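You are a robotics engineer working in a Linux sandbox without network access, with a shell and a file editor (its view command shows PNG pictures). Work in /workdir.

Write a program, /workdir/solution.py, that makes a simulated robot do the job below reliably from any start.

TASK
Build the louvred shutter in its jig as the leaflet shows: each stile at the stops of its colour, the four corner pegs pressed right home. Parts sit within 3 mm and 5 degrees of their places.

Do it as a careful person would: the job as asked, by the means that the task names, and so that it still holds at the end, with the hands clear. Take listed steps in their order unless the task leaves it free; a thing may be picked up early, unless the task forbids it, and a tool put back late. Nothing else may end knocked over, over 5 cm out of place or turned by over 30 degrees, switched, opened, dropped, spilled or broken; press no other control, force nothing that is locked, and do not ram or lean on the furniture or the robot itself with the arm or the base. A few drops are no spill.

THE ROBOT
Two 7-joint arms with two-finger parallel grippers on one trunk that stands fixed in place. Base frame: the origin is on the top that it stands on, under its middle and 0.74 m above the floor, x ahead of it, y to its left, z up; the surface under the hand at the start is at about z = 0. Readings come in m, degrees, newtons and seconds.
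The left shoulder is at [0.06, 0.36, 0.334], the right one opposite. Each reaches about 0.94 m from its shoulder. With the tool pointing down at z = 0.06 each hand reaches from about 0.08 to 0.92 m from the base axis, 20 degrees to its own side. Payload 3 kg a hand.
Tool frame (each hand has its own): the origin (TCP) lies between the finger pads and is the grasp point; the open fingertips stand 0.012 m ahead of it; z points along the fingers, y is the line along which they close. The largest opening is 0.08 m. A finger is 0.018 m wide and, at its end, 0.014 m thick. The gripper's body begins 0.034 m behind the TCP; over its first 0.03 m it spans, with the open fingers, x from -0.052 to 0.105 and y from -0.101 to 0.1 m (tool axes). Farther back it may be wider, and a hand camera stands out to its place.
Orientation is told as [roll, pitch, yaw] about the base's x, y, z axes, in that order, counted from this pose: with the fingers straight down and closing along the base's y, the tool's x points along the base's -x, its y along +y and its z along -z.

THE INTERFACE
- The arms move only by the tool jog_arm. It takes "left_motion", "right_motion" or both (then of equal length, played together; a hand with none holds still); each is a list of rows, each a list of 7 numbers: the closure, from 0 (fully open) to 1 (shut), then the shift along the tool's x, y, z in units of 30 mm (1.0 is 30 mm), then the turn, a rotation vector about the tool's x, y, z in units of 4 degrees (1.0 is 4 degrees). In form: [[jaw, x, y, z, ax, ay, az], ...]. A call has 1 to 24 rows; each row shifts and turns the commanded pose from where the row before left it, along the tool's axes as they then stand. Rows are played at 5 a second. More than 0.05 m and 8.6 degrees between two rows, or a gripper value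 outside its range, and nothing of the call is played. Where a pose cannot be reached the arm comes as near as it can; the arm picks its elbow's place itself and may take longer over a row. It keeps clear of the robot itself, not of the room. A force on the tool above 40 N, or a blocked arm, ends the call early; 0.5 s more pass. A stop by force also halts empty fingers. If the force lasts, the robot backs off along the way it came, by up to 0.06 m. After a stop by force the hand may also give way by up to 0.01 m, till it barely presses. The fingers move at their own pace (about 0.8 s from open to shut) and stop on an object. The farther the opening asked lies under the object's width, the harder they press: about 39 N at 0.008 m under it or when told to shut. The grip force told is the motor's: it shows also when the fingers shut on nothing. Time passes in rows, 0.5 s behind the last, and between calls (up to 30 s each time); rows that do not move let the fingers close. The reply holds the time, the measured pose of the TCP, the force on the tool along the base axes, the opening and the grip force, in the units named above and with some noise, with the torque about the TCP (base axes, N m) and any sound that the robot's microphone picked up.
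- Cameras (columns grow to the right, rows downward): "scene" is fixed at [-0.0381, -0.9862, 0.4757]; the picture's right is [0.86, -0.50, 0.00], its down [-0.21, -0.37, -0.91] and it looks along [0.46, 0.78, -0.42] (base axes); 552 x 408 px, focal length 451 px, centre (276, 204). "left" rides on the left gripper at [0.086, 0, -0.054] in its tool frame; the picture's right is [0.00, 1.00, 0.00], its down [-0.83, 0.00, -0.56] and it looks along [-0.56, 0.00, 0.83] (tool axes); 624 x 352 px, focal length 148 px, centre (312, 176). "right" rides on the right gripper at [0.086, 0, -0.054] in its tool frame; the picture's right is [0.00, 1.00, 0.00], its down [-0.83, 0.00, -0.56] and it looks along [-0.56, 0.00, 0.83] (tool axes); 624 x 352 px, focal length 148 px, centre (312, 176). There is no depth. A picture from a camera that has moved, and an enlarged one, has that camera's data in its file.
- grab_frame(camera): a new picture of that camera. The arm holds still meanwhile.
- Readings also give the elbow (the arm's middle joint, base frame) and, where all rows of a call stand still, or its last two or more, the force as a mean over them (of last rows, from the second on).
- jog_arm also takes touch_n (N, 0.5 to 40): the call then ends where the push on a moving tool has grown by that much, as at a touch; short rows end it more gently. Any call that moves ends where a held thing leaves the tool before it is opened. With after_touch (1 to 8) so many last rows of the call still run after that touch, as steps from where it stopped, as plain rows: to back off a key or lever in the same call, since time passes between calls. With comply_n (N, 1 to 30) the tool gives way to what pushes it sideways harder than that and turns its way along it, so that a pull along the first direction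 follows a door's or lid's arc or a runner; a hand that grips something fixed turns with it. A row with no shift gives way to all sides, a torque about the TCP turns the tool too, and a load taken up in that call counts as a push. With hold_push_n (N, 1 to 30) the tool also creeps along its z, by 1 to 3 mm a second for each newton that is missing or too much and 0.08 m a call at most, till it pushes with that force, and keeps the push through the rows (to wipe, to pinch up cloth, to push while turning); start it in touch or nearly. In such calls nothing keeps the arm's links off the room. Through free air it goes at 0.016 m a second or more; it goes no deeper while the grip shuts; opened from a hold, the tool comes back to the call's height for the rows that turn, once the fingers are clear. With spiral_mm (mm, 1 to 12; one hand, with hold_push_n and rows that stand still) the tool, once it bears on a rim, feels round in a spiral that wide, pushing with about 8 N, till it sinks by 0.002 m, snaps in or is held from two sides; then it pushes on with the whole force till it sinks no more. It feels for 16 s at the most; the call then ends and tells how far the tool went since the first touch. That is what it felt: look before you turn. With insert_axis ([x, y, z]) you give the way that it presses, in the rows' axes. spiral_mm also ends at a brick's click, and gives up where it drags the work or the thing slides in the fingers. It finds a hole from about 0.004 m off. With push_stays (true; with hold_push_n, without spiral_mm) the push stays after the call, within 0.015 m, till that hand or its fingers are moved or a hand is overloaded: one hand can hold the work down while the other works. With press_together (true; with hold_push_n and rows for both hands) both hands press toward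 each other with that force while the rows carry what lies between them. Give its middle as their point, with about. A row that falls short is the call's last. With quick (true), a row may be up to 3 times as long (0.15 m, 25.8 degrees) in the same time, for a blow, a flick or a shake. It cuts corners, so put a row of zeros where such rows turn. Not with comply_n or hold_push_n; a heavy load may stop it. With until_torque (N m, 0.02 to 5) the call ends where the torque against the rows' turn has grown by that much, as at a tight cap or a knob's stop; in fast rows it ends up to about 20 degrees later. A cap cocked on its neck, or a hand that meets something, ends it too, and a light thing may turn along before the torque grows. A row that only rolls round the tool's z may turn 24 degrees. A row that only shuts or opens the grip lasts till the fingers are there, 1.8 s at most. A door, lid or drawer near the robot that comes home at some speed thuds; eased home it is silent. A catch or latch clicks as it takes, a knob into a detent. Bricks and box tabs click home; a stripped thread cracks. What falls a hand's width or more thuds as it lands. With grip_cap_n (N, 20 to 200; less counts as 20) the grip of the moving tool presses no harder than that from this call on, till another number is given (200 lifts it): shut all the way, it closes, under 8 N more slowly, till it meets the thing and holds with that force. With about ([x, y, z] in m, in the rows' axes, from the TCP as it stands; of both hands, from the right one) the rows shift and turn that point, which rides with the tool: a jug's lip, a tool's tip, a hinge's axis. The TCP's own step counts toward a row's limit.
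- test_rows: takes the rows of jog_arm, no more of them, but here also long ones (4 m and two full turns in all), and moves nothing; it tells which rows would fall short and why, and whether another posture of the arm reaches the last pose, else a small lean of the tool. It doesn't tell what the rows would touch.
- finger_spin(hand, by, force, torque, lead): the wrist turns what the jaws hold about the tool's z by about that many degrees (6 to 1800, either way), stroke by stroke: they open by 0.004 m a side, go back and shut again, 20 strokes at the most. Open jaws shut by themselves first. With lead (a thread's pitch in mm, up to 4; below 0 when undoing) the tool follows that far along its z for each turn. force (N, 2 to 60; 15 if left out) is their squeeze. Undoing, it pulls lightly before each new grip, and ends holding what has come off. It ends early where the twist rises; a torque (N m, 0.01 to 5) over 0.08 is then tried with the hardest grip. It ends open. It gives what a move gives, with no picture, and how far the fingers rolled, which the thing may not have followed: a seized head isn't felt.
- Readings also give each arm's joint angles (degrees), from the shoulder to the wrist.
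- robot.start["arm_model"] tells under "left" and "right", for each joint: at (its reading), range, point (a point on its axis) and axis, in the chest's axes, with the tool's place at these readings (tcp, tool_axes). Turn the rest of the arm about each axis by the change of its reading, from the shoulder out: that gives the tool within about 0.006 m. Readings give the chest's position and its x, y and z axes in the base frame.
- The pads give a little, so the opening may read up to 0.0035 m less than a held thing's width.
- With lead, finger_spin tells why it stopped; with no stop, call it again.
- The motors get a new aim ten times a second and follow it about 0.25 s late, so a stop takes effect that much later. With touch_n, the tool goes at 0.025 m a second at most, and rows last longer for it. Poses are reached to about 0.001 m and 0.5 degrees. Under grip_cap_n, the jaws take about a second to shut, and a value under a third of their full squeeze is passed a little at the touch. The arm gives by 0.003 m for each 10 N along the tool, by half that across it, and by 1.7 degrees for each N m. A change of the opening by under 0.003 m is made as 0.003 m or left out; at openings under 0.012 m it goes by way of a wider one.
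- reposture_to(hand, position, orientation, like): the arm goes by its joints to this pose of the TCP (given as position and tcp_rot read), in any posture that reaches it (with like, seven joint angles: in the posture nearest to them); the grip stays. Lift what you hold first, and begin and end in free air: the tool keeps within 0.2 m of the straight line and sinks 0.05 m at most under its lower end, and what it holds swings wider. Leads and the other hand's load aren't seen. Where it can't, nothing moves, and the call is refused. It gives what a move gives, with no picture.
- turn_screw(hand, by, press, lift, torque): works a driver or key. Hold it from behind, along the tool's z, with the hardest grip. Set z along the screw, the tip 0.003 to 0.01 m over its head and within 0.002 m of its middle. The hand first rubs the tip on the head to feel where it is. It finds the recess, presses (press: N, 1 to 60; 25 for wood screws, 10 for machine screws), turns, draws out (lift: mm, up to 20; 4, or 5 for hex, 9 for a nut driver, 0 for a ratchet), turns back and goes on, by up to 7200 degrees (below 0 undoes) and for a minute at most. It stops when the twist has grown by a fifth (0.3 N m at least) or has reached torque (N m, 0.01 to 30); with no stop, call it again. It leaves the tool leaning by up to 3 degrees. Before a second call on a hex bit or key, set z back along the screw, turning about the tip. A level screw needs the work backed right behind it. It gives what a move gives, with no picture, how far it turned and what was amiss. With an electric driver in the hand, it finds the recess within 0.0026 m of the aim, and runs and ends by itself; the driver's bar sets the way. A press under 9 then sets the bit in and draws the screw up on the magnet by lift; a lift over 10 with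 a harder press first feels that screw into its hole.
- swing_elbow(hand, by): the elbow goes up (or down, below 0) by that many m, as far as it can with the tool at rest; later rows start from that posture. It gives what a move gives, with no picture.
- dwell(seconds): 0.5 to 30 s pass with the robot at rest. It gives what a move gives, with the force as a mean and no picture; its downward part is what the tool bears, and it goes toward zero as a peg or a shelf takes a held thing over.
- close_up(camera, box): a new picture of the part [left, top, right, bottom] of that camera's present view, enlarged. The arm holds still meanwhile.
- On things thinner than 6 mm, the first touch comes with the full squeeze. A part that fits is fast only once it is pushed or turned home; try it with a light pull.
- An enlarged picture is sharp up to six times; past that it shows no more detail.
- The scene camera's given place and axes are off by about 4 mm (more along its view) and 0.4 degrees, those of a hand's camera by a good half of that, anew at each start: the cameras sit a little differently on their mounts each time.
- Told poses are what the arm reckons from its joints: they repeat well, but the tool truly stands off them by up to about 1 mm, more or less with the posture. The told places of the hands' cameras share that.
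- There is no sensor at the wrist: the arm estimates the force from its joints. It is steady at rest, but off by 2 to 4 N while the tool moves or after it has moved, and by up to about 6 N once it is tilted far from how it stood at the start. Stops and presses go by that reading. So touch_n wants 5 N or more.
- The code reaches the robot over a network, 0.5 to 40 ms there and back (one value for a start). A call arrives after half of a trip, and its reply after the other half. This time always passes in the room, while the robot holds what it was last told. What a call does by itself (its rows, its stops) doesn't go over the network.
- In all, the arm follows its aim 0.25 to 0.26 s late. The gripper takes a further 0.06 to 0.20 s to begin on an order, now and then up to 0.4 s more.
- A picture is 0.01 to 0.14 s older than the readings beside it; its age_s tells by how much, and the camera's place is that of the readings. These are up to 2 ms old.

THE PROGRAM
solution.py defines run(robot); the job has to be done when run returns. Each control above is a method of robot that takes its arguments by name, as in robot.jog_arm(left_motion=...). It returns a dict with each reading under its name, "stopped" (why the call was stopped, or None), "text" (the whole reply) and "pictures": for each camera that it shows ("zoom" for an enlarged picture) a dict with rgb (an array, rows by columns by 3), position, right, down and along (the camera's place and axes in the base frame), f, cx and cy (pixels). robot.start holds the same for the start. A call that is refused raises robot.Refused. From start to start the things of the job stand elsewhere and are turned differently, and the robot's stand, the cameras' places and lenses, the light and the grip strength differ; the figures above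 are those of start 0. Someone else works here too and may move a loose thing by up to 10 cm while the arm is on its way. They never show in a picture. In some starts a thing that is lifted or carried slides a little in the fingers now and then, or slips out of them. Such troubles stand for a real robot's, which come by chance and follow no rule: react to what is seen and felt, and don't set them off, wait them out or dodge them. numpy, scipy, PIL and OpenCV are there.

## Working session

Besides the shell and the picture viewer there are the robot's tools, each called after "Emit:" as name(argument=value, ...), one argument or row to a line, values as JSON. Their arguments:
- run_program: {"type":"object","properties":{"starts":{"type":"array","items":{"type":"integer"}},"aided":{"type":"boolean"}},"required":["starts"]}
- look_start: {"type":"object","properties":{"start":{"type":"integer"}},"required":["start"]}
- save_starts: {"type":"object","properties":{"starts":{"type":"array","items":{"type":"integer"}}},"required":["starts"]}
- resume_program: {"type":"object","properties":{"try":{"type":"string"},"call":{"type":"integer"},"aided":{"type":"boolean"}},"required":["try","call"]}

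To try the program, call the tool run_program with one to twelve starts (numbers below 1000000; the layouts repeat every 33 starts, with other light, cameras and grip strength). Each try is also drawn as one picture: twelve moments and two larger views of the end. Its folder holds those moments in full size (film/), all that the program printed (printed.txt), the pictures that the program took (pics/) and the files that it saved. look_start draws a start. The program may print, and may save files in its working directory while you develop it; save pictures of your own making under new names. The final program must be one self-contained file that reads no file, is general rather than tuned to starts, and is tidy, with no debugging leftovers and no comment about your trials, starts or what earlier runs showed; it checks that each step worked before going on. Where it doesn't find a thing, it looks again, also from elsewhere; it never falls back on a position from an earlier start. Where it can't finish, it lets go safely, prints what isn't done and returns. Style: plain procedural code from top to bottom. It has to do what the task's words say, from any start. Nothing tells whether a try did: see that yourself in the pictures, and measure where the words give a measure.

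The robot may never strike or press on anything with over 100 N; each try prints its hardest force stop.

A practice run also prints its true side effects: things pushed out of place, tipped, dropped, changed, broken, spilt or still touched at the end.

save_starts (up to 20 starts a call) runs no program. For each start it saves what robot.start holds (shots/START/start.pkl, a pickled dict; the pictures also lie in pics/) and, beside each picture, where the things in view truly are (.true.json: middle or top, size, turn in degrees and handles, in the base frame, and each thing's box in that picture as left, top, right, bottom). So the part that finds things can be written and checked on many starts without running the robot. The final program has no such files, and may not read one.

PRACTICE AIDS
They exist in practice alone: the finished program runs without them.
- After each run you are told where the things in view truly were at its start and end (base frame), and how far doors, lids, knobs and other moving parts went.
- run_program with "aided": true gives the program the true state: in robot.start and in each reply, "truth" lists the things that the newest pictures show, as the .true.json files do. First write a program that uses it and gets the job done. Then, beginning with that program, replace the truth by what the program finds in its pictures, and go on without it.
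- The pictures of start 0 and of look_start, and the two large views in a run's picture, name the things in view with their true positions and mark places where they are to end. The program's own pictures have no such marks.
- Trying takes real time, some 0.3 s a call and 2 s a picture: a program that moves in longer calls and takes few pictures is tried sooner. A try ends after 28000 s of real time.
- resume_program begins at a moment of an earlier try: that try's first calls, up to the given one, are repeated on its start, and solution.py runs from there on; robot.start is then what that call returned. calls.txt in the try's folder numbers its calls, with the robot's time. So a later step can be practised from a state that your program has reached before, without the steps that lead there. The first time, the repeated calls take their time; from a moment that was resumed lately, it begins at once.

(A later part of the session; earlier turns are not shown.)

```bash
cd /workdir && cat src/60_finding.py
```

```text
# ---------------------------------------------------------------- finding things

def hull_of(part):
    return apply(part["pose"], MODELS[part["kind"]]["hull"])


def find_jig(robot):
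    for target in ((0.37, 0.0), (0.45, 0.15), (0.45, -0.15)):
        if look_from(robot, "left", (*target, 0), 0.42):
            views = [picture(robot, "left")]
            for pose, _ in scan(views, MODELS["jig"], (0.15, 0.6, -0.3, 0.3), range(-45, 46, 2), 0.003, 2):
                pose, backing = fit(views, MODELS["jig"], pose, (0.02, 0.02, 0.005, 0.3, 0.3, 5), (0.01, 0.006, 0.004))
                if backing > 0.6:
                    return pose
    return None


def find_leaflet(robot, jig):
    for aside in (0.0, 0.15, -0.15):
        if look_from(robot, "left", apply(jig, (0.2, aside, 0.05)), 0.36, pitch=10):
            views = [picture(robot, "left")]
            for pose, score in scan(views, MODELS["leaflet"], (0.3, 0.8, -0.4, 0.4), range(-30, 31, 2), 0.003, 1):
                pose, _ = fit(views, MODELS["leaflet"], pose, ON_TOP, (0.008, 0.004, 0.003), surroundings())
                if score > 0.4:
                    return pose
    return None


def calibrate(robot, hand, guess):
    """Fit the camera's place on its mount, and the jig's pose, to pictures of the jig from all round."""
    model, views, x = MODELS["jig"], [], np.zeros(12)
    spread = np.r_[0.01, 0.01, 0.001, 0.001, 0.001, 0.05, [0.003] * 3, [0.005] * 3]

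    def relative(x, view):
        return inverse(view["told"] @ twist(x[6:])) @ guess @ twist(x[:6])

    for distance, yaw, pitch in ((0.33, 0, 38), (0.24, 70, 0), (0.27, 165, 15), (0.24, 90, 38), (0.24, 0, 0)):
        if not look_from(robot, hand, guess[:3, 3], distance, -yaw * SIDE[hand], pitch):
            continue
        views += [picture(robot, hand, apply(guess, corners((-0.135, y), (0.135, 0), STOPS))) for y in (-0.19, 0.19)]
        for reach in (0.008, 0.004, 0.002, 0.001):
            matches = [match_edges(view, model, guess @ twist(x[:6]), [], reach) for view in views]
            matches = [match for match in matches if match]
            x = adjust(matches, relative, x, spread, reach)
            MOUNT[hand], JIG[hand] = twist(x[6:]), guess @ twist(x[:6])
    return len(views) >= 6 and support(matches, JIG[hand]) > 0.55


def missing(kind):
    return sum(name == kind for name, _ in SEATS) - sum(part["kind"] == kind for part in PARTS)


def model_of(part):
    return MODELS["flat slat" if part["kind"] == "slat" and part["lie"] is not UPRIGHT else part["kind"]]


def new_part(kind, pose):
    return dict(kind=kind, pose=pose, lie=UPRIGHT, fallen=False, hand=None, seat=None)


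def spot(robot, hand, kinds, area):
    """Note the parts of these kinds that the hand's camera sees and that aren't known yet."""
    wide = picture(robot, hand, corners(area[::2], area[1::2], 0.02))
    for kind in kinds:
        model, thin = MODELS[kind], kind in ("slat", "peg")
        if not missing(kind):
            continue
        yaws = np.arange(0, model["period"], 1.0 if thin else 2.5)
        for pose, score in scan([wide], model, area, yaws, 0.0015 if thin else 0.003, 10, model.get("level", 0.0)):
            part = new_part(kind, pose)
            if score < (0.5 if thin else 0.3) or not missing(kind) or taken(part):
                continue
            views = [picture(robot, hand, hull_of(part))]
            reaches = (0.003, 0.002, 0.001) if thin else (0.008, 0.004, 0.002, 0.001)
            part["pose"], backing = fit(views, model, pose, ON_TOP, reaches, screens(part))
            if backing > 0.55 and in_sight(views[0], hull_of(part), []).mean() > 0.8 and not taken(part):
                PARTS.append(part)


def topmost(kind, pose, lies):
    """Of the poses that look alike and of these sides, the two that face upward most."""
    alike, lie = max(itertools.product(MODELS[kind]["alike"], lies), key=lambda pair: (pose @ pair[0] @ pair[1])[2, 2])
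    return dict(pose=pose @ middle_of(kind) @ alike @ inverse(middle_of(kind)), lie=lie)


def fallen_part(kind, pose):
    lies = [UPRIGHT, turn("y", 90)] if kind == "peg" else [UPRIGHT, turn("x", 90), turn("x", -90)]
    return dict(new_part(kind, pose), fallen=True, **topmost(kind, pose, lies))


def fallen_guesses(views, kind, area):
    """Poses in which a part of this kind may lie: as it was laid out, or along any streak of its colour."""
    model = MODELS[kind]
    thickness, width, length = sorted(model["size"])
    streak = dict(probes=outline_probes(model["colour"], thickness / 2, length / 2, width / 2), size=(length, width, 0))
    along = (turn("y", 90) if kind == "peg" else UPRIGHT) @ inverse(middle_of(kind))
    found = [item for level in np.arange(0, 0.07, 0.012)
             for item in scan(views, streak, area, range(0, 180, 3), 0.002, 6, level + thickness / 2)]
    streaks = []
    for pose, _ in sorted(found, key=lambda item: -item[1]):
        if not any(overlaps(streak, pose, other) and abs(pose[:3, 0] @ other[:3, 0]) > 0.97 for other in streaks):
            streaks.append(pose)
    guesses = [pose for pose, _ in scan(views, model, area, range(0, model["period"], 2), 0.002, 8, model.get("level", 0.0))
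               if not taken(new_part(kind, pose))][:2]
    for pose in [pose for pose in streaks if not taken(new_part(kind, pose @ turn("x", model["rolls"][0]) @ along))][:3]:
        guesses += [pose @ turn("xyz", angles) @ along
                    for angles in itertools.product(model["rolls"], (0, -10, 10), (0, 180)[:1 + (model["period"] != 180)])]
    return guesses


def best_fit(views, kind, guesses, reaches):
    """The part as it fits the pictures best, in a place that is free, and its support."""
    fits = [fit(views, model_of(fallen_part(kind, guess)), guess, (0.02, 0.02, 0.02, 20, 20, 20), reaches, surroundings())
            for guess in guesses]
    parts = [(fallen_part(kind, pose), backing) for pose, backing in fits]
    return max([item for item in parts if not taken(item[0]) and hull_of(item[0])[:, 2].min() > -0.004],
               key=lambda item: item[1], default=(None, 0.0))


def spot_fallen(robot, hand, kind, x, y):
    """Look round this place for a part that may lie on its side, aslant or on top of other things."""
    area, reach = (x - 0.14, x + 0.14, y - 0.14, y + 0.14), max(MODELS[kind]["size"]) / 4
    views = look_round(robot, hand, corners(area[::2], area[1::2], 0.02, -reach), 0.33)
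    if len(views) < 2:
        return
    part, backing = best_fit(views, kind, fallen_guesses(views, kind, area), (0.008, 0.005, 0.003, 0.0015))
    if backing > 0.3:
        near = look_round(robot, hand, np.vstack([hull_of(part) + margin for margin in (-0.012, 0.012)]), 0.2 + reach)
        ends = [part["lie"] @ turn("z", angle) @ inverse(part["lie"]) for angle in (0, 180)]
        guesses = [shift(z=z) @ pose @ middle_of(kind) @ end @ inverse(middle_of(kind))
                   for end in ends for pose in (part["pose"], between_pads(part)[0]) for z in (0, -0.003, 0.003)]
        part, backing = best_fit((near + views)[:4], kind, guesses, (0.003, 0.0015, 0.001, 0.0007))
        if backing > 0.45:
            PARTS.append(part)


def screens(part):
    """What may hide the part: the things round it, and the holder in which a slat or peg stands."""
    holder = [block((-1, -1, 0), (1, 1, HOLDERS))] if "holder" in MODELS[part["kind"]] and not part["fallen"] else []
    return surroundings(part) + holder + (hand_solids(part["hand"]) if part["hand"] else [])


def taken(part):
    """Whether a known thing already fills the part's place."""
    core = [(x, 0, z) for x in (-0.3, -0.1, 0.1, 0.3) for z in (0.06, 0.5, 0.9)]
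    return clearance(apply(part["pose"], np.multiply(core, MODELS[part["kind"]]["size"])), surroundings()) < 0


def survey(robot, stations):
    for hand, x, y in stations:
        kinds = [kind for kind in GRIPS if missing(kind)]
        if kinds and look_from(robot, hand, (x + 0.04, y, 0), 0.4):
            spot(robot, hand, kinds, (x - 0.2, x + 0.2, y - 0.27, y + 0.27))


def search(robot, part):
    """Forget where the part and its loose neighbours were, and look for them: near by first, then everywhere."""
    x, y, _ = part["pose"][:3, 3]
    PARTS[:] = [other for other in PARTS if other is not part]
    hand = "left" if y > 0.1 else "right"
    JAWS.update(left=WIDE, right=WIDE)
    if part["fallen"] or "holder" in MODELS[part["kind"]]:
        spot_fallen(robot, hand, part["kind"], x, y)
    if missing(part["kind"]):
        PARTS[:] = [other for other in PARTS if other["seat"] is not None or apart(other["pose"], part["pose"])[0] > 0.12]
        survey(robot, [(hand, x, y), (hand, x + 0.08, y - 0.1 * SIDE[hand])] + STATIONS)


def comb(robot, kind):
    """Look all over the bench for a missing part, however it may lie. Tells whether one turned up."""
    count = missing(kind)
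    survey(robot, STATIONS)
    for hand, x, y in sorted(STATIONS, key=lambda station: station[0] == "left"):
        if missing(kind) == count > 0:
            spot_fallen(robot, hand, kind, x, y)
    return missing(kind) < count


def find_everything(robot):
    for hand in SIDE:
        SHOULDER[hand] = np.add(NOW["chest position"], robot.start["arm_model"][hand]["point"][0])
        column = block((-0.2, -0.075, 0), (0.075, 0.075, 0.42))
        cut = block((-0.2, -0.2, 0), (0.075, 0.075, 0.42))
        FIXED.extend(placed([np.vstack([column, placed([cut], turn("z", -45))[0]])], shift(*SHOULDER[hand][:2])))
        move(robot, hand, shift(z=max(0.0, 0.34 - AIM[hand][2, 3])) @ AIM[hand])
    FIXED.append(block((BENCH_DEPTH, -2, 0), (2, 2, 2)))
    jig = find_jig(robot)
    if jig is None:
        return "the jig wasn't found"
    leaflet = find_leaflet(robot, jig)
    if leaflet is not None:
        FIXED.extend(placed(MODELS["leaflet"]["solids"], leaflet))
    for hand in SIDE:
        if not calibrate(robot, hand, jig):
            return "the jig couldn't be measured"
        if hand == "left":
            FIXED.extend(placed(MODELS["jig"]["solids"], JIG[hand]))
        survey(robot, [station for station in STATIONS[:5] if station[0] == hand])
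    survey(robot, STATIONS[5:])
    for part in PARTS:
        RACKS.extend(placed(MODELS[part["kind"]].get("holder", []), part["pose"]))
    return None
```

```bash
cd /workdir && cat src/70_job.py
```

```text
# ---------------------------------------------------------------- the job

def pictures_of(robot, hand, part):
    """Pictures of the part and a margin round it: of each half by itself, if it is long."""
    hull = np.vstack([MODELS[part["kind"]]["hull"] + (x, 0, 0) for x in (-0.014, 0.014)])
    if part["kind"] == "peg":
        return [picture(robot, hand, apply(part["pose"], np.vstack([hull, hull[:, (1, 0, 2)]])), 5)]
    middle = apply(inverse(part["pose"]), tool_pose(hand)[:3, 3])[0].clip(-0.06, 0.06)
    return [picture(robot, hand, apply(part["pose"], hull[side * (hull[:, 0] - middle) > 0.015])) for side in (-1, 1)]


def track(views, part, spread, solids, pivots=(0,)):
    """Fit the part anew, also further along its length or pivoted in the pads. Tells whether it was recognised."""
    model, tool, best = model_of(part), views[0]["tool"], (None, 0.0)
    thin = part["kind"] in ("slat", "peg")
    reaches = (0.0025, 0.0015, 0.0007, 0.0005) if thin else (0.005, 0.003, 0.0015, 0.0007)
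    for pivot, along in itertools.product(pivots, (0, -1, 1, -2, 2)):
        if best[1] > (0.55 if pivot else 0.7):
            break
        guess = tool @ turn("y", pivot) @ inverse(tool) @ part["pose"] @ shift(along * 1.5 * reaches[0])
        best = max(best, fit(views, model, guess, spread, reaches, solids), key=lambda item: item[1])
    if best[1] > 0.45:
        part["pose"] = best[0]
    return best[1] > 0.45


def pick(robot, hand, part, grip):
    """Take the part from where it lies, or from the other hand, and lift it. Tells whether the hand holds it."""
    make_room(robot, hand)
    unwind(robot, hand)
    SPAN[hand] = span(part, grip)
    JAWS[hand] = SPAN[hand] + 0.012
    pose, up = between_pads(part)
    if travel(robot, hand, shift(*up * max(0.035, 0.07 - (pose @ grip)[2, 3])) @ pose @ grip):
        return False
    thin = part["kind"] in ("slat", "peg")
    spread = (0.005, 0.005, 0.0002, 3, 3, 2) if thin and not part["fallen"] else (0.01, 0.01, 0.0005, 0.2, 0.2, 3)
    if not track(pictures_of(robot, hand, part), part, turned_spread(spread, part["lie"]), screens(part)):
        return False
    pose, up = between_pads(part)
    if move(robot, hand, shift(*up * 0.021) @ pose @ grip, 0.005, touch_n=12):
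        return False
    settle(robot, hand, shift(*up * 0.021) @ pose @ grip, 2)
    if thin and part["lie"] is not UPRIGHT:
        move(robot, hand, shift(*up * -0.003) @ pose @ grip, 0.0015, touch_n=6)
    else:
        move(robot, hand, pose @ grip, 0.005, touch_n=12)
    if apart(tool_pose(hand), pose @ grip)[0] > 0.004:
        return False
    set_jaws(robot, hand, 0.0)
    if not holds(hand):
        return False
    giver, part["hand"], part["held"] = part["hand"], hand, inverse(tool_pose(hand)) @ pose
    part["held"][1, 3] -= (part["held"] @ middle_of(part["kind"]))[1, 3]
    if giver:
        let_go(robot, giver)
    move(robot, hand, shift(*up * (0.05 if part["fallen"] else 0.05 - pose[2, 3])) @ AIM[hand], 0.008)
    part["pose"] = tool_pose(hand) @ part["held"]
    make_room(robot, hand)
    return holds(hand)


def turned_spread(spread, axes):
    """A spread that is given along other axes, which stand so in the model's frame."""
    return (np.reshape(spread, (2, 3)) @ np.abs(axes[:3, :3].T)).ravel()


def sight_load(robot, hand, part):
    """Measure how the part sits in the fingers; gives the pictures, or None."""
    part["pose"] = tool_pose(hand) @ part["held"]
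    views = pictures_of(robot, hand, part)
    spread = turned_spread((0.01, 0.001, 0.005, 0.5, 5, 0.5), part["lie"])
    if part["kind"] == "peg":
        spread = (0.004, 0.004, 0.005, 5, 5, 0)
    if not holds(hand) or not track(views, part, spread, surroundings(part), (0, -5, 5, -10, 10)):
        return None
    part["held"] = inverse(tool_pose(hand)) @ part["pose"]
    return views


def true_seat(hand, kind, seat, views):
    """The seat in the base frame: for a slat or a peg, as the pictures show its grooves or its hole."""
    seat = JIG[hand] @ seat
    if kind not in HOSTS:
        outward = (seat[:3, 3] - JIG[hand][:3, 3]) * (1, 1, 0)
        return shift(*(outward / np.linalg.norm(outward) * 0.0003)) @ seat
    marks = []
    for host in PARTS:
        if host["seat"] is not None and host["kind"] in HOSTS[kind]:
            model, nominal = MODELS[host["kind"]], JIG[hand] @ SEATS[host["seat"]][1]
            along, across, _ = apply(inverse(nominal), seat[:3, 3])
            if abs(across) < 0.15:
                pose, backing = fit(views, model, nominal, (0.001, 0.001, 0.0005, 0.1, 0.05, 0.1),
                                    (0.0015, 0.001, 0.0005), surroundings(host))
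                marks.append([apply(p, (along, 0, model["size"][2])) for p in (nominal, pose if backing > 0.4 else nominal)])
    before, after = np.array(marks).transpose(1, 0, 2)
    spin = np.cross(before[-1] - before[0], after[-1] - after[0]) / 0.194 ** 2
    return nudged(seat, np.r_[(after - before).mean(0), spin])


def feel_round(robot, hand, part, pressed):
    """Rub the lightly pressed part to all sides. Gives the sideways shift that frees it from what it met."""
    def feel(*places):
        play(robot, hand, [pressed @ shift(*place) @ inverse(part["held"]) for place in places for _ in range(2)])
        return (inverse(pressed) @ tool_pose(hand) @ part["held"])[:3, 3]

    free = np.zeros(3)
    for axis, stroke in enumerate(0.002 * np.eye(3)[:2]):
        high, low = feel(free + stroke, free - stroke, free + stroke)[axis], feel(free - stroke)[axis]
        free[axis] = np.median([0, low + 0.0005, high - 0.0005]) if high - low > 0.001 else (low + high) / 2
    feel(free)
    return shift(*free)


def lower(robot, hand, part, goal, depth, enough):
    """Feed the part along the goal's z, feeling round where it catches. Tells whether it came within enough."""
    shorts = [1.0, 1.0]
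    for _ in range(7):
        move(robot, hand, goal @ shift(z=depth) @ inverse(part["held"]), 0.003, touch_n=8)
        shorts.append((inverse(goal) @ tool_pose(hand) @ part["held"])[2, 3])
        if shorts[-1] < enough or shorts[-1] > shorts[-3] - 0.001 or not holds(hand):
            break
        goal = goal @ feel_round(robot, hand, part, goal @ shift(z=shorts[-1] - 0.0015))
    return shorts[-1] < enough and holds(hand)


def heel_in(robot, hand, part, goal, outward):
    """Set one end of a stile down well inside its stops, slide it to its place and lay the stile down about it."""
    def path(end):
        heel = shift(0.17 * end, 0, 0.01)
        return [shift(*outward * (0.0004 - 0.6 * inset)) @ goal @ shift(-end * inset, 0, height)
                @ heel @ turn("y", end * angle) @ inverse(part["held"] @ heel)
                for inset, height, angle in ((0.004, 0.053, 9.5), (0.004, 0.003, 9.5), (0, 0.001, 9.5), (0, 0.0005, 1.5))]

    poses = max(path(1), path(-1), key=lambda poses: sum(reachable(hand, pose) for pose in poses))
    settle(robot, hand, poses[0], 2)
    return not any(move(robot, hand, pose, 0.003, touch_n=12) for pose in poses[1:])


def place(robot, hand, part, seat, way):
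    """Carry the held part to its seat and feed it in. Tells whether it got there."""
    kind = part["kind"]
    run_in, depth, enough = FEEDS[kind]
    goal = entry(kind, JIG[hand] @ seat) @ way
    if travel(robot, hand, goal @ shift(z=run_in + 0.015) @ inverse(part["held"]), part):
        return False
    for _ in range(3):
        views = sight_load(robot, hand, part)
        if views is None:
            return False
        goal = entry(kind, true_seat(hand, kind, seat, views)) @ way
        outward = np.sign(seat[0, 3]) * JIG[hand][:3, 0]
        if "stile" in kind:
            heel_in(robot, hand, part, goal, outward)
        else:
            settle(robot, hand, goal @ shift(z=run_in) @ inverse(part["held"]))
        if lower(robot, hand, part, goal, depth, enough):
            if "stile" in kind:
                move(robot, hand, shift(*outward * 0.0012) @ AIM[hand])
            let_go(robot, hand)
            return True
        move(robot, hand, goal @ shift(z=run_in + 0.025) @ inverse(part["held"]), 0.008)
    return False


def let_go(robot, hand):
    if not JAWS[hand]:
        set_jaws(robot, hand, min(WIDE, max(0.013, NOW[hand + "_opening"] + 0.007)))
    move(robot, hand, AIM[hand] @ shift(z=-0.04), 0.008)


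def put_back(robot, hand, part, pose):
    """Set the held part down in this pose or, if there is no way to it, right where it is."""
    if not travel(robot, hand, shift(z=0.08) @ pose @ inverse(part["held"]), part):
        settle(robot, hand, AIM[hand], 2)
    if holds(hand):
        move(robot, hand, shift(z=0.012 - AIM[hand][2, 3]) @ AIM[hand], 0.003, touch_n=8)


def press_peg(robot, hand, seat):
    """Press the peg with the shut fingers, firmly and straight. Tells whether it sank to its full depth."""
    top = apply(JIG[hand] @ seat, (0, 0, 0.06))
    poses = [pointing(top, polar(hand, shift(*top))[1], pitch) @ shift(z=-0.012) for pitch in (0, 6, 12)]
    home = next((pose for pose in poses if reachable(hand, shift(z=0.04) @ pose)), poses[-1])
    unwind(robot, hand)
    JAWS[hand] = 0.0
    if travel(robot, hand, shift(z=0.04) @ home):
        return False
    settle(robot, hand, shift(z=0.025) @ home, 1)
    idle = np.array(NOW[hand + "_force"])
    if move(robot, hand, shift(z=-0.005) @ home, 0.002, touch_n=8):
        for _ in range(16):
            push = NOW[hand + "_force"] - idle
            height = tool_pose(hand)[2, 3] - home[2, 3]
            if push[2] > (27 if height < 0.0015 else 34) or height < -0.003:
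                break
            step = np.r_[0.00007 * push[:2], -np.clip((31 - push[2]) * 0.0003, 0.001, 0.003)]
            if play(robot, hand, [shift(*(step * share)) @ AIM[hand] for share in (0.5, 1, 1, 1)]):
                break
    height = tool_pose(hand)[2, 3] - home[2, 3]
    move(robot, hand, shift(z=0.04) @ home, 0.008)
    return -0.003 < height < 0.0018


def sits(robot, hand, part, seat):
    """Look at the part in the jig and tell whether it is in its seat."""
    kind, nominal = part["kind"], JIG[hand] @ seat
    middle = (0, 0, MODELS[kind]["size"][2] / 2)
    model, spread = ("louvre", (0, 0, 0.005, 0, 3, 0)) if kind == "slat" else (kind, (0.003, 0.003, 0.005, 2, 2, 2))
    JAWS[hand] = WIDE
    for yaw, pitch in ((0, 34), (50, 22)):
        part["pose"] = nominal
        if look_from(robot, hand, apply(nominal, middle), 0.2, -yaw * SIDE[hand], pitch):
            views = pictures_of(robot, hand, part)
            goal = true_seat(hand, kind, seat, views)
            pose, backing = fit(views, MODELS[model], goal, spread, (0.003, 0.0015, 0.0007), surroundings(part))
            distance, angle = apart(pose @ shift(*middle), goal @ shift(*middle))
            if backing > 0.5 and distance < 0.0028 and angle < 2.5:
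                return True
    return False


def slide(robot, part, seat):
    """Draw a part that no hand can take to a freer place, with the shut fingertips pressed onto it."""
    way, solids = sliding_way(part, seat) or [], surroundings(part) + RACKS
    length, _, height = np.abs(MODELS[part["kind"]]["size"] @ part["lie"][:3, :3])
    best = (None, None, [])
    for pitch, offset, yaw, hand in itertools.product((0, 15, 30, 40), (0, -0.3, 0.3, -0.42, 0.42), range(0, 360, 30), SIDE):
        touch = pointing((offset * length, 0, height / 2 + 0.005 * np.sin(np.radians(pitch))), yaw, pitch) @ shift(z=-0.012)
        poses = list(itertools.takewhile(
            lambda pose: reachable(hand, pose) and reachable(hand, shift(z=0.06) @ pose)
            and clearance(apply(pose, hand_points(0)), solids) > 0.003, (pose @ touch for pose in way)))
        best = max(best, (hand, touch, poses), key=lambda option: len(option[2]))
    hand, touch, poses = best
    if len(poses) < 2:
        return False
    make_room(robot, hand)
    unwind(robot, hand)
    JAWS[hand] = 0.0
    if travel(robot, hand, shift(z=0.06) @ poses[0]):
        return False
    settle(robot, hand, AIM[hand], 2)
    if move(robot, hand, shift(z=-0.006) @ poses[0], 0.003, touch_n=6):
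        push = shift(z=AIM[hand][2, 3] - poses[0][2, 3] - 0.0035)
        play(robot, hand, [push @ pose for pose in poses[:1] * 2 + poses + poses[-1:] * 2], touch_n=25)
        part["pose"] = tool_pose(hand) @ inverse(way[0] @ touch) @ part["pose"]
    move(robot, hand, shift(z=0.06) @ AIM[hand], 0.008)
    part["fallen"] = True
    search(robot, part)
    return True


def bring(robot, part, seat, choice, home):
    """Take the part to its seat, from hand to hand if it lies on its side. After a mishap both hands let go."""
    hand, grip, way = choice
    origin, lie = part["pose"], part["lie"]
    held = pick(robot, hand, part, grip)
    if held and lie is not UPRIGHT:
        held = not travel(robot, hand, way @ grip, part) and sight_load(robot, hand, part)
        part.update(topmost(part["kind"], part["pose"], [UPRIGHT]))
        choice = held and choose_grip(part, seat)
        hand, grip, way = choice or (hand, grip, way)
        held = choice and pick(robot, hand, part, grip)
        origin = home if held else origin
    if held and place(robot, hand, part, seat, way):
        part.update(hand=None, fallen=True, pose=JIG[hand] @ seat)
        return hand
    if hand != part["hand"]:
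        let_go(robot, hand)
    if part["hand"]:
        hand = part["hand"]
        if holds(hand):
            put_back(robot, hand, part, origin)
        part.update(hand=None, fallen=True, pose=tool_pose(hand) @ part["held"])
        let_go(robot, hand)
    return None


def install(robot, number):
    """Bring a part to this seat, beginning anew after each mishap. Tells whether it sits there."""
    kind, seat = SEATS[number]
    home = None
    for _ in range(9):
        loose = sorted((part for part in PARTS if part["kind"] == kind and part["seat"] is None),
                       key=lambda part: (not part["fallen"], apart(part["pose"], JIG["left"])[0]))
        part, choice = next(((part, choice) for part in loose for choice in [choose_grip(part, seat)] if choice), (None, None))
        if part is None:
            if any(slide(robot, part, seat) for part in loose) or comb(robot, kind):
                continue
            return False
        home = part["pose"] if home is None else home
        hand = bring(robot, part, seat, choice, home)
        if hand and (press_peg(robot, hand, seat) if kind == "peg" else sits(robot, hand, part, seat)):
            part["seat"] = number
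            return True
        search(robot, part)
    return False


def run(robot):
    wake(robot)
    trouble = find_everything(robot)
    if trouble:
        print(trouble)
        return
    for number, (kind, seat) in enumerate(SEATS):
        if not install(robot, number):
            print("failed", number, kind)
            break
    for hand in SIDE:
        park(robot, hand)
```

```bash
cd /workdir && cat dev/build.sh && ls dev runs && cat dev/sum2.py && cat dev/hooks.py 2>/dev/null | head -120; nproc
```

```text
cd /workdir; cat src/*.py > solution.py; [ "$1" = final ] || cat dev/hooks.py $@ >> solution.py; python3 -c "compile(open('solution.py').read(),'s','exec')"
dev:
_state.py
base.py
build.sh
bundle.py
c.py
col.py
drop.py
e1.py
ed.py
hooks.py
jig0.py
jig1.py
jig2.py
kin.py
lib0.py
mkres.sh
mont.py
mounts.pkl
parts1.py
parts2.py
res.py
sf.py
show.py
sum.py
sum2.py
t1.py
t2.py
t3.py
tile.py
tr.py
wall.py

runs:
002_start1
004_start0
005_start0
006_start0
006_start1
006_start16
007_start0
008_start0
009_start0
010_start0
010_start2
011_start0
011_start2
012_start0
013_start0
013_start2
013_start3
013_start4
014_start14
014_start16
014_start19
014_start20
014_start23
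014_start29
015_start19
016_start19
016_start20
016_start29
017_start20
018_start20
# chain of events per seat, only seats with trouble
import sys,re,glob
for d in [x for a in sys.argv[1:] for x in sorted(glob.glob(f'runs/{a}*'))]:
    print('==',d);ev=[];bad=False
    for l in open(d+'/out.txt'):
        w=l.split();n=w[0] if w else ''
        m=re.search(r'>install +(\d+)',l)
        if m: ev=['[%s]@%s'%(m.group(1),n)];bad=False
        if 'forced drop' in l or 'left the tool' in l and 'play' in l: ev.append('DROP@'+n);bad=True
        m=re.search(r'(fit#\d+) BEST of (\d+) \[.*?\] <(?:\D*\[(.*?)\]|None),([\d.]+)>',l)
        if m: ev.append('f%s(%s|%.2f)'%(m.group(1)[4:],' '.join('%.0f'%float(x) for x in (m.group(3) or '').split()),float(m.group(4))))
        m=re.search(r'<(pick|place|slide|sits|press\w*|heel_in|choose_grip) (False|None)',l)
        if m: ev.append(m.group(1)+'X@'+n);bad=True
        if '<pick True' in l: ev.append('p')
        if 'TRAVELFAIL' in l and 'forced' not in l and 'left the tool' not in l: ev.append('TF@%s:%s'%(n,' '.join(w[3:])[:45].split('[')[0]));bad=True
        if 'passed its limit' in l and 'play' in l: ev.append('40N@'+n);bad=True
        if 'TEXT' in l and 'snap' not in l and 'thud' not in l: ev.append('@%s'%n+' '.join(w[3:])[:60]);bad=True
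        if 'Error' in l: print(l)
        m=re.search(r'<install (\w+)',l)
        if m and (bad or m.group(1)!='True'): print(' ',' '.join(ev)[:600],'OK' if m.group(1)=='True' else 'FAILED')


# ======== dev hooks
import pickle, time, os, traceback, warnings; warnings.simplefilter("ignore")
np.set_printoptions(precision=1, suppress=True, linewidth=200)
_F = open('out.txt', 'w'); _N = [0]; _D = [0]; _VIEWS = {}; _FITS = []
def _six(T): return '[' + ' '.join('%.1f' % v for v in np.r_[T[:3, 3] * 1000, Rotation.from_matrix(T[:3, :3]).as_euler('xyz', degrees=True)]) + ']'
def _d(A, B): return '(' + ' '.join('%.1f' % v for v in difference(A, B) * np.r_[[1000] * 3, [57.3] * 3]) + ')'
def _P(*a): print('%d %.0fs' % (_N[0], NOW.get('time_s', 0)), ' ' * _D[0], *a, file=_F, flush=True)
def _s(a):
    if isinstance(a, np.ndarray) and a.shape == (4, 4): return _six(a @ DOWN if a[2, 2] < -0.3 else a)
    if isinstance(a, dict): return a['kind'] + _six(a['pose']) if 'kind' in a else 'v%s' % a.get('id')
    if isinstance(a, (tuple, list)): return '<' + ','.join(_s(x) for x in a[:6]) + '>'
    if isinstance(a, float): return '%.4f' % a
    return '' if isinstance(a, _R) else str(a)[:110]
class _R:
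    def __init__(s, r): s._r = r; s.start = r.start; s.Refused = r.Refused
    def __getattr__(s, n):
        def f(**k):
            _N[0] += 1; r = getattr(s._r, n)(**k)
            for l in r['text'].split('\n'):
                if not l.startswith(('left', 'right', 'chest', 'time_s', 'taken', 'stopped in', 'truth', 'hardest press', 'stops so far')) and 'times; it has' not in l: _P('TEXT', l[:200])
            return r
        return f
def _wrap(name):
    f = globals()[name]
    def g(*a, **k):
        if name == 'choose_grip' and not any(a[0] is p for p in PARTS): return f(*a, **k)
        _P('>' + name, *[_s(x) for x in a]); _D[0] += 1
        try: r = f(*a, **k)
        finally: _D[0] -= 1
        _P('<' + name, _s(r), *([np.round(NOW[a[1] + '_joint angles'])] if name == 'unwind' else [])); return r
    globals()[name] = g
for _n in 'pick place unwind sits put_back choose_grip survey find_jig find_leaflet calibrate recover install inspect search press_peg spot_fallen heel_in slide comb'.split():
    if _n in globals(): _wrap(_n)
_play = play
def play(robot, hand, poses, **o):
    r = _play(robot, hand, poses, **o)
    if len(poses) > 3 or r: _P('play', hand[0], len(poses), _six(poses[-1] @ DOWN), 'err', _d(poses[-1], tool_pose(hand)), 'F', NOW[hand + '_force'], 'o %.1f' % (NOW[hand + '_opening'] * 1000), o or '', (r or '').replace('the force on the tool changed by as much as was asked','TOUCH').split(';')[0][:90], 'q%s' % np.round(NOW[hand + '_joint angles']).astype(int) if len(poses) > 14 and not o else '')
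    return r
_settle = settle
def settle(robot, hand, goal, *a):
    r = _settle(robot, hand, goal, *a); _P('settled', _d(goal, tool_pose(hand))); return r
_travel = travel
def travel(robot, hand, goal, *a, **k):
    r = _travel(robot, hand, goal, *a, **k)
    if r: _P('TRAVELFAIL', r, _s(goal))
    return r
_picture = picture
def picture(robot, hand, *a, **k):
    v = _picture(robot, hand, *a, **k); v['id'] = _N[0]
    _VIEWS[v['id']] = dict(v, image=cv2.imencode('.jpg', v['image'].clip(0, 255).astype(np.uint8), [1, 95])[1], parts=[dict(p) for p in PARTS], truth=NOW.get('truth')); return v
_fit = fit; _Q = [0]; _best_fit = best_fit
def best_fit(views, kind, guesses, reaches):
    _Q[0] = 1; r = _best_fit(views, kind, guesses, reaches); _Q[0] = 0
    _P('fit#%d' % len(_FITS), 'BEST of', len(guesses), [v['id'] for v in views], _s(r))
    if r[0]: _FITS.append(([v['id'] for v in views], kind, None, None, reaches, [np.float32(s) for s in surroundings()], r[0]['pose']))
    return r
def fit(views, model, guess, spread, reaches, solids=(), **k):
    r = _fit(views, model, guess, spread, reaches, solids, **k)
    if _Q[0]: return r
    name = [n for n in MODELS if MODELS[n] is model][0]
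    _P('fit#%d' % len(_FITS), name, [v['id'] for v in views], _six(r[0]), 'd', _d(guess, r[0]), 'sup %.2f' % r[1])
    _FITS.append(([v['id'] for v in views], name, guess, spread, reaches, [np.float32(s) for s in solids], r[0])); return r
_run = run
def run(robot):
    t = time.process_time()
    try: _run(_R(robot))
    except Exception: _P(traceback.format_exc()); raise
    finally:
        for h in JIG: _P('JIG', h, _six(JIG[h]), _six(MOUNT[h]))
        _P('END cpu %.0f' % (time.process_time() - t))
        pickle.dump(dict(views=_VIEWS, fits=_FITS, state={n: globals()[n] for n in 'LENS MOUNT GAIN SHOULDER JIG PARTS FIXED RACKS'.split()}), open('log.pkl', 'wb'))
2
```

```bash
cd /workdir && sh dev/build.sh && sed -n '/^9[0-9] /,/^103 /p' runs/018_start20/out.txt | cut -c1-200 | head -30; echo ...; awk '$1>=185 && $1<=252' runs/018_start20/out.txt | grep -v "unwind\|^[0-9]* [0-9]*s *play [lr] [0-9]* .*err (0" | cut -c1-190 | head -60
```

```text
90 945s      <unwind None [ -1. -15.   1. 155.   0.  56.  -0.]
91 949s      play r 14 [306.1 -250.6 138.7 0.0 50.0 -60.0] err (0.5 -0.3 0.0 -0.1 -0.0 -0.1) F [-1.8, 3.1, 2.6] o 79.9   
93 952s      play r 13 [267.9 -181.4 160.6 0.0 20.0 0.0] err (-0.0 -0.0 0.0 -0.1 -0.1 -0.1) F [0.7, 1.4, 0.2] o 79.9   
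95 955s      play r 13 [304.9 -112.8 138.7 -0.0 50.0 60.0] err (-0.2 0.3 0.7 0.0 -0.2 0.1) F [0.5, -1.2, 0.6] o 79.9   
96 955s      fit#7 BEST of 12 [92, 94, 96, 83] <slat[268.3 -161.3 5.4 91.2 0.1 -1.0],0.7157>
96 955s     <spot_fallen None
96 955s    <search None
96 955s   <slide True
96 955s   >choose_grip slat[268.3 -161.3 5.4 91.2 0.1 -1.0] [0.0 14.7 20.1 35.0 0.0 0.0]
96 955s   <choose_grip <left,[-76.0 11.2 15.0 -90.0 0.0 -163.0],[376.4 10.6 190.0 38.9 31.4 -14.0]>
96 955s   >pick  left slat[268.3 -161.3 5.4 91.2 0.1 -1.0] [-76.0 11.2 15.0 -90.0 0.0 -163.0]
96 955s    >unwind  right
96 955s    <unwind None [ 25.  18.  25. 131. -13.  84.  -0.]
97 968s    play r 17 [420.0 -520.0 320.0 0.0 15.0 0.0] err (-1.0 0.0 0.6 0.0 0.3 -0.2) F [-1.5, 0.3, 1.2] o 79.9   q[-11 -18 -10 137  -8  75 -17]
97 968s    >unwind  left
97 968s    <unwind None [-10. -18. -11. 137.  -9.  75. -16.]
99 975s    play l 30 [192.1 -175.0 70.0 -0.0 -16.9 -1.0] err (0.2 0.1 0.1 0.2 -0.2 0.2) F [1.7, -0.7, 0.3] o 41.4   q[ 61  28  16 125 -48  33 116]
101 975s    fit#8 flat slat [100, 101] [265.3 -160.6 5.5 91.1 0.0 -0.8] d (-3.0 0.7 0.1 -0.1 -0.0 0.2) sup 0.67
101 975s    fit#9 flat slat [100, 101] [265.3 -160.6 5.5 91.1 0.0 -0.8] d (0.8 0.6 0.1 -0.1 -0.0 0.2) sup 0.67
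101 975s    fit#10 flat slat [100, 101] [270.7 -160.7 5.5 91.1 0.1 -0.8] d (-1.3 0.7 0.1 -0.1 -0.0 0.2) sup 0.33
101 975s    fit#11 flat slat [100, 101] [260.3 -160.5 5.5 91.1 -0.0 -0.8] d (-0.5 0.7 0.1 -0.1 -0.1 0.2) sup 0.67
101 975s    fit#12 flat slat [100, 101] [270.7 -160.7 5.5 91.1 0.1 -0.8] d (-5.1 0.8 0.1 -0.1 -0.0 0.2) sup 0.33
102 976s    play l 11 [189.1 -174.6 37.4 -0.0 -17.0 -0.8] err (3.1 -1.0 30.1 0.3 -0.2 -0.0) F [-0.6, -1.0, 2.0] o 41.4 {'touch_n': 12} stopped in row 4 (left hand): TOUCH 
102 976s   <pick False
103 980s   play l 10 [180.4 -175.6 105.7 0.3 -17.1 -0.9] err (0.2 1.0 0.2 -0.2 0.1 -0.2) F [-0.2, 0.1, -0.9] o 41.4   
...
185 1232s    play l 12 [147.1 -174.3 74.2 0.0 0.0 -121.0] err (-0.8 0.4 -0.5 -0.2 -0.2 -0.0) F [0.0, 1.2, -0.6] o 0.0   
185 1232s    >search  slat[220.6 -161.2 3.3 90.9 -0.4 -0.9]
185 1232s     >spot_fallen  right slat 0.2206 -0.1612
187 1240s      play l 30 [420.0 520.0 320.0 0.0 15.0 0.0] err (-1.3 0.7 -1.4 -0.1 0.2 -0.1) F [-0.5, -1.0, 1.3] o 79.9   q[-10 -18 -11 137  -9  75 -17]
192 1258s      play r 46 [272.8 -250.3 236.6 0.0 50.0 -60.0] err (-0.6 1.0 -1.4 -0.2 -0.3 -0.4) F [-1.0, 3.2, 2.2] o 79.9   q[-14 -33  12 169  45  84  32]
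195 1261s      fit#25 BEST of 14 [190, 193, 195] <slat[239.6 -192.8 4.1 -85.7 -0.2 -1.1],0.9914>
196 1272s       play r 13 [400.0 -360.0 200.0 0.0 15.0 0.0] err (-0.8 0.2 -0.7 -0.0 -0.2 -0.4) F [-0.2, 1.1, 2.3] o 79.9   
198 1276s      play r 10 [317.5 -171.5 139.2 0.0 50.0 0.0] err (-0.8 0.4 0.8 -0.1 0.1 -0.2) F [0.7, 1.5, 1.7] o 79.9   
200 1279s      play r 13 [238.4 -170.0 161.1 0.0 20.0 60.0] err (-0.2 -0.4 0.0 0.2 -0.0 -0.0) F [1.2, 2.1, 1.5] o 79.9   
203 1282s      fit#26 BEST of 12 [199, 201, 203, 190] <slat[239.8 -192.8 5.1 -90.4 0.1 -1.1],0.6442>
203 1282s     <spot_fallen None
203 1282s    <search None
203 1282s   <slide True
203 1282s   >choose_grip slat[239.8 -192.8 5.1 -90.4 0.1 -1.1] [0.0 14.7 20.1 35.0 0.0 0.0]
203 1282s   <choose_grip <left,[-60.0 -10.0 15.0 -90.0 0.0 0.0],[376.4 10.6 190.0 -45.0 -20.0 180.0]>
203 1282s   >pick  left slat[239.8 -192.8 5.1 -90.4 0.1 -1.1] [-60.0 -10.0 15.0 -90.0 0.0 0.0]
204 1291s     play r 21 [400.0 -360.0 200.0 0.0 15.0 0.0] err (-0.4 0.1 0.0 0.0 0.1 0.0) F [-1.5, 0.6, 0.8] o 79.9   q[ -2 -15   2 155   0  56   0]
206 1294s    play r 10 [420.0 -520.0 320.0 0.0 15.0 0.0] err (-0.6 -0.1 -0.3 0.0 0.2 0.0) F [-1.9, -0.9, 0.8] o 79.9   
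208 1302s    play l 35 [180.3 -176.6 70.0 0.0 -0.1 178.9] err (-0.9 0.1 0.3 -0.2 0.1 -0.0) F [0.2, 0.3, 1.0] o 42.0   q[ 54  28  22 126 -21  29 -89]
210 1302s    fit#27 flat slat [209, 210] [242.5 -191.4 5.8 -90.3 0.2 -0.8] d (2.7 1.3 0.7 0.1 0.0 0.3) sup 1.00
211 1305s    play l 11 [182.8 -175.6 36.9 0.0 -0.2 179.2] err (-0.5 0.3 0.4 -0.2 0.0 -0.3) F [0.1, -0.3, 0.6] o 42.0 {'touch_n': 12}  
214 1308s    settled (-0.0 0.3 0.0 0.1 -0.4 0.2)
215 1313s    play l 21 [182.8 -175.6 12.9 0.0 -0.2 179.2] err (-0.1 0.2 0.1 0.1 -0.4 0.2) F [-0.9, -0.5, 1.7] o 42.0 {'touch_n': 6}  
216 1315s    play l 4 [182.8 -175.6 12.9 0.0 -0.2 179.2] err (-0.1 0.2 0.2 0.1 -0.4 0.2) F [-0.7, -0.2, 1.9] o 29.3   
217 1318s    play l 11 [182.9 -175.6 62.9 0.0 -0.2 179.2] err (-0.2 0.3 -0.3 0.3 -0.2 0.3) F [-1.0, -0.6, -0.5] o 29.3   
217 1318s   <pick True
219 1328s   play l 46 [438.8 7.1 186.1 -45.0 20.0 -0.0] err (-0.4 -0.3 0.7 0.5 -0.1 0.0) F [0.6, 3.1, -0.5] o 29.3   q[ 27   8   6 136  70  49 -15]
221 1328s   fit#28 flat slat [220, 221] [375.5 11.2 192.7 -45.6 -19.7 -179.7] d (-1.1 -0.8 0.4 -0.1 0.2 -0.0) sup 0.96
221 1328s   >choose_grip slat[375.5 11.2 192.7 -45.6 -19.7 -179.7] [0.0 14.7 20.1 35.0 0.0 0.0]
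221 1328s   <choose_grip <right,[15.0 0.0 34.0 0.0 30.0 0.0],[0.0 0.0 0.0 0.0 0.0 0.0]>
221 1328s   >pick  right slat[375.5 11.2 192.7 -45.6 -19.7 -179.7] [15.0 0.0 34.0 0.0 30.0 0.0]
223 1337s    play r 32 [377.9 -38.1 243.2 -42.3 2.2 159.3] err (-0.6 -0.7 0.1 -0.1 -0.2 0.1) F [-0.3, 2.4, 1.2] o 18.1   q[ 101  -24  -65  166   -9  -12 -120]
225 1337s    fit#29 slat [224, 225] [378.6 10.2 190.5 -45.5 -20.0 180.0] d (3.1 -1.0 -2.2 -0.1 0.3 -0.2) sup 0.65
225 1337s    fit#30 slat [224, 225] [378.7 10.2 190.5 -45.5 -20.0 180.0] d (-0.4 -1.0 -0.9 -0.1 0.3 -0.2) sup 0.64
225 1337s    fit#31 slat [224, 225] [374.0 10.2 192.1 -45.5 -20.0 180.0] d (2.1 -1.0 -1.8 -0.1 0.3 -0.3) sup 0.54
225 1337s    fit#32 slat [224, 225] [381.9 10.2 189.3 -45.5 -20.0 180.0] d (-0.7 -1.0 -0.8 -0.1 0.3 -0.2) sup 0.65
225 1337s    fit#33 slat [224, 225] [367.2 10.2 194.6 -45.5 -20.0 179.9] d (-1.3 -1.0 -0.6 -0.1 0.3 -0.3) sup 0.66
226 1340s    play r 8 [366.2 -29.0 236.0 -42.1 1.9 159.0] err (-0.2 -0.5 0.5 -0.2 -0.1 0.3) F [-1.3, 2.0, 0.5] o 18.1 {'touch_n': 12}  
229 1343s    settled (-0.3 0.1 -0.4 0.2 0.1 -0.2)
230 1345s    play r 9 [361.2 -14.0 222.1 -42.1 1.9 159.0] err (-0.1 0.0 0.5 0.2 0.1 -0.2) F [-2.8, 1.4, 0.8] o 18.1 {'touch_n': 12}  
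231 1347s    play r 4 [361.2 -14.0 222.1 -42.1 1.9 159.0] err (-0.3 0.2 0.5 -0.2 -0.1 -0.1) F [-3.5, -0.2, 0.7] o 5.0   
232 1348s    play l 4 [438.8 7.1 186.1 -45.0 20.0 -0.0] err (-0.2 -0.1 0.5 0.5 -0.1 0.1) F [-0.2, 2.9, -0.2] o 36.3   
233 1351s    play l 9 [448.5 35.4 212.7 -45.0 20.0 -0.0] err (-0.1 0.4 0.9 0.5 -0.1 0.1) F [-0.2, 2.9, -1.5] o 36.3   
235 1358s    play l 19 [420.0 520.0 320.0 0.0 15.0 0.0] err (-2.1 -0.6 3.0 -0.0 0.1 0.1) F [0.4, 0.5, 1.3] o 36.3   q[  1 -19 -21 137 -12  76 -14]
235 1358s   <pick True
235 1358s   >place  right slat[380.1 -25.3 227.4 -45.5 -20.0 179.8] [0.0 14.7 20.1 35.0 0.0 0.0] [0.0 0.0 0.0 0.0 0.0 0.0]
239 1367s    fit#34 slat [238, 239] [339.1 20.0 66.9 20.8 1.1 0.4] d (3.5 0.5 -0.5 -0.2 0.9 0.3) sup 0.54
239 1367s    fit#35 slat [238, 239] [333.5 20.0 67.0 20.8 0.9 0.4] d (1.7 0.5 -0.4 -0.2 0.8 0.2) sup 0.50
239 1367s    fit#36 slat [238, 239] [341.3 20.0 66.9 20.8 1.0 0.4] d (2.0 0.5 -0.5 -0.2 0.9 0.3) sup 0.54
239 1367s    fit#37 slat [238, 239] [330.1 20.0 67.0 20.8 1.1 0.4] d (2.1 0.5 -0.5 -0.2 0.9 0.3) sup 0.54
239 1367s    fit#38 slat [238, 239] [344.9 20.0 67.0 20.8 0.9 0.4] d (1.8 0.5 -0.4 -0.2 0.7 0.2) sup 0.54
239 1367s    fit#39 slat [238, 239] [342.4 19.8 67.6 20.8 -0.4 -0.2] d (3.8 -0.2 1.3 -0.2 4.1 1.5) sup 0.62
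239 1367s    fit#40 blue stile [238, 239] [432.1 30.1 12.1 -0.0 -0.0 -90.0] d (0.4 0.1 0.0 -0.0 0.0 -0.0) sup 0.86
239 1367s    fit#41 red stile [238, 239] [237.3 30.7 11.9 -0.0 -0.0 -90.0] d (-0.4 0.7 -0.3 0.0 -0.0 -0.0) sup 0.84
242 1372s    settled (-0.1 -0.4 0.2 -0.3 0.1 -0.1)
245 1378s   <place True
245 1378s   >sits  right slat[334.7 44.7 20.2 35.0 0.0 -0.0] [0.0 14.7 20.1 35.0 0.0 0.0]
246 1380s    play r 8 [374.5 36.8 139.2 0.0 34.0 0.0] err (-0.1 -0.1 -0.4 -0.3 0.0 -0.1) F [0.9, 1.0, 1.5] o 79.9   
248 1380s    fit#42 blue stile [247, 248] [432.5 30.6 12.0 0.1 -0.0 -89.9] d (0.8 0.6 -0.0 -0.0 -0.1 0.1) sup 0.91
248 1380s    fit#43 red stile [247, 248] [237.2 30.5 12.1 -0.0 -0.0 -90.0] d (-0.5 0.5 -0.0 0.0 0.0 0.0) sup 0.71
```

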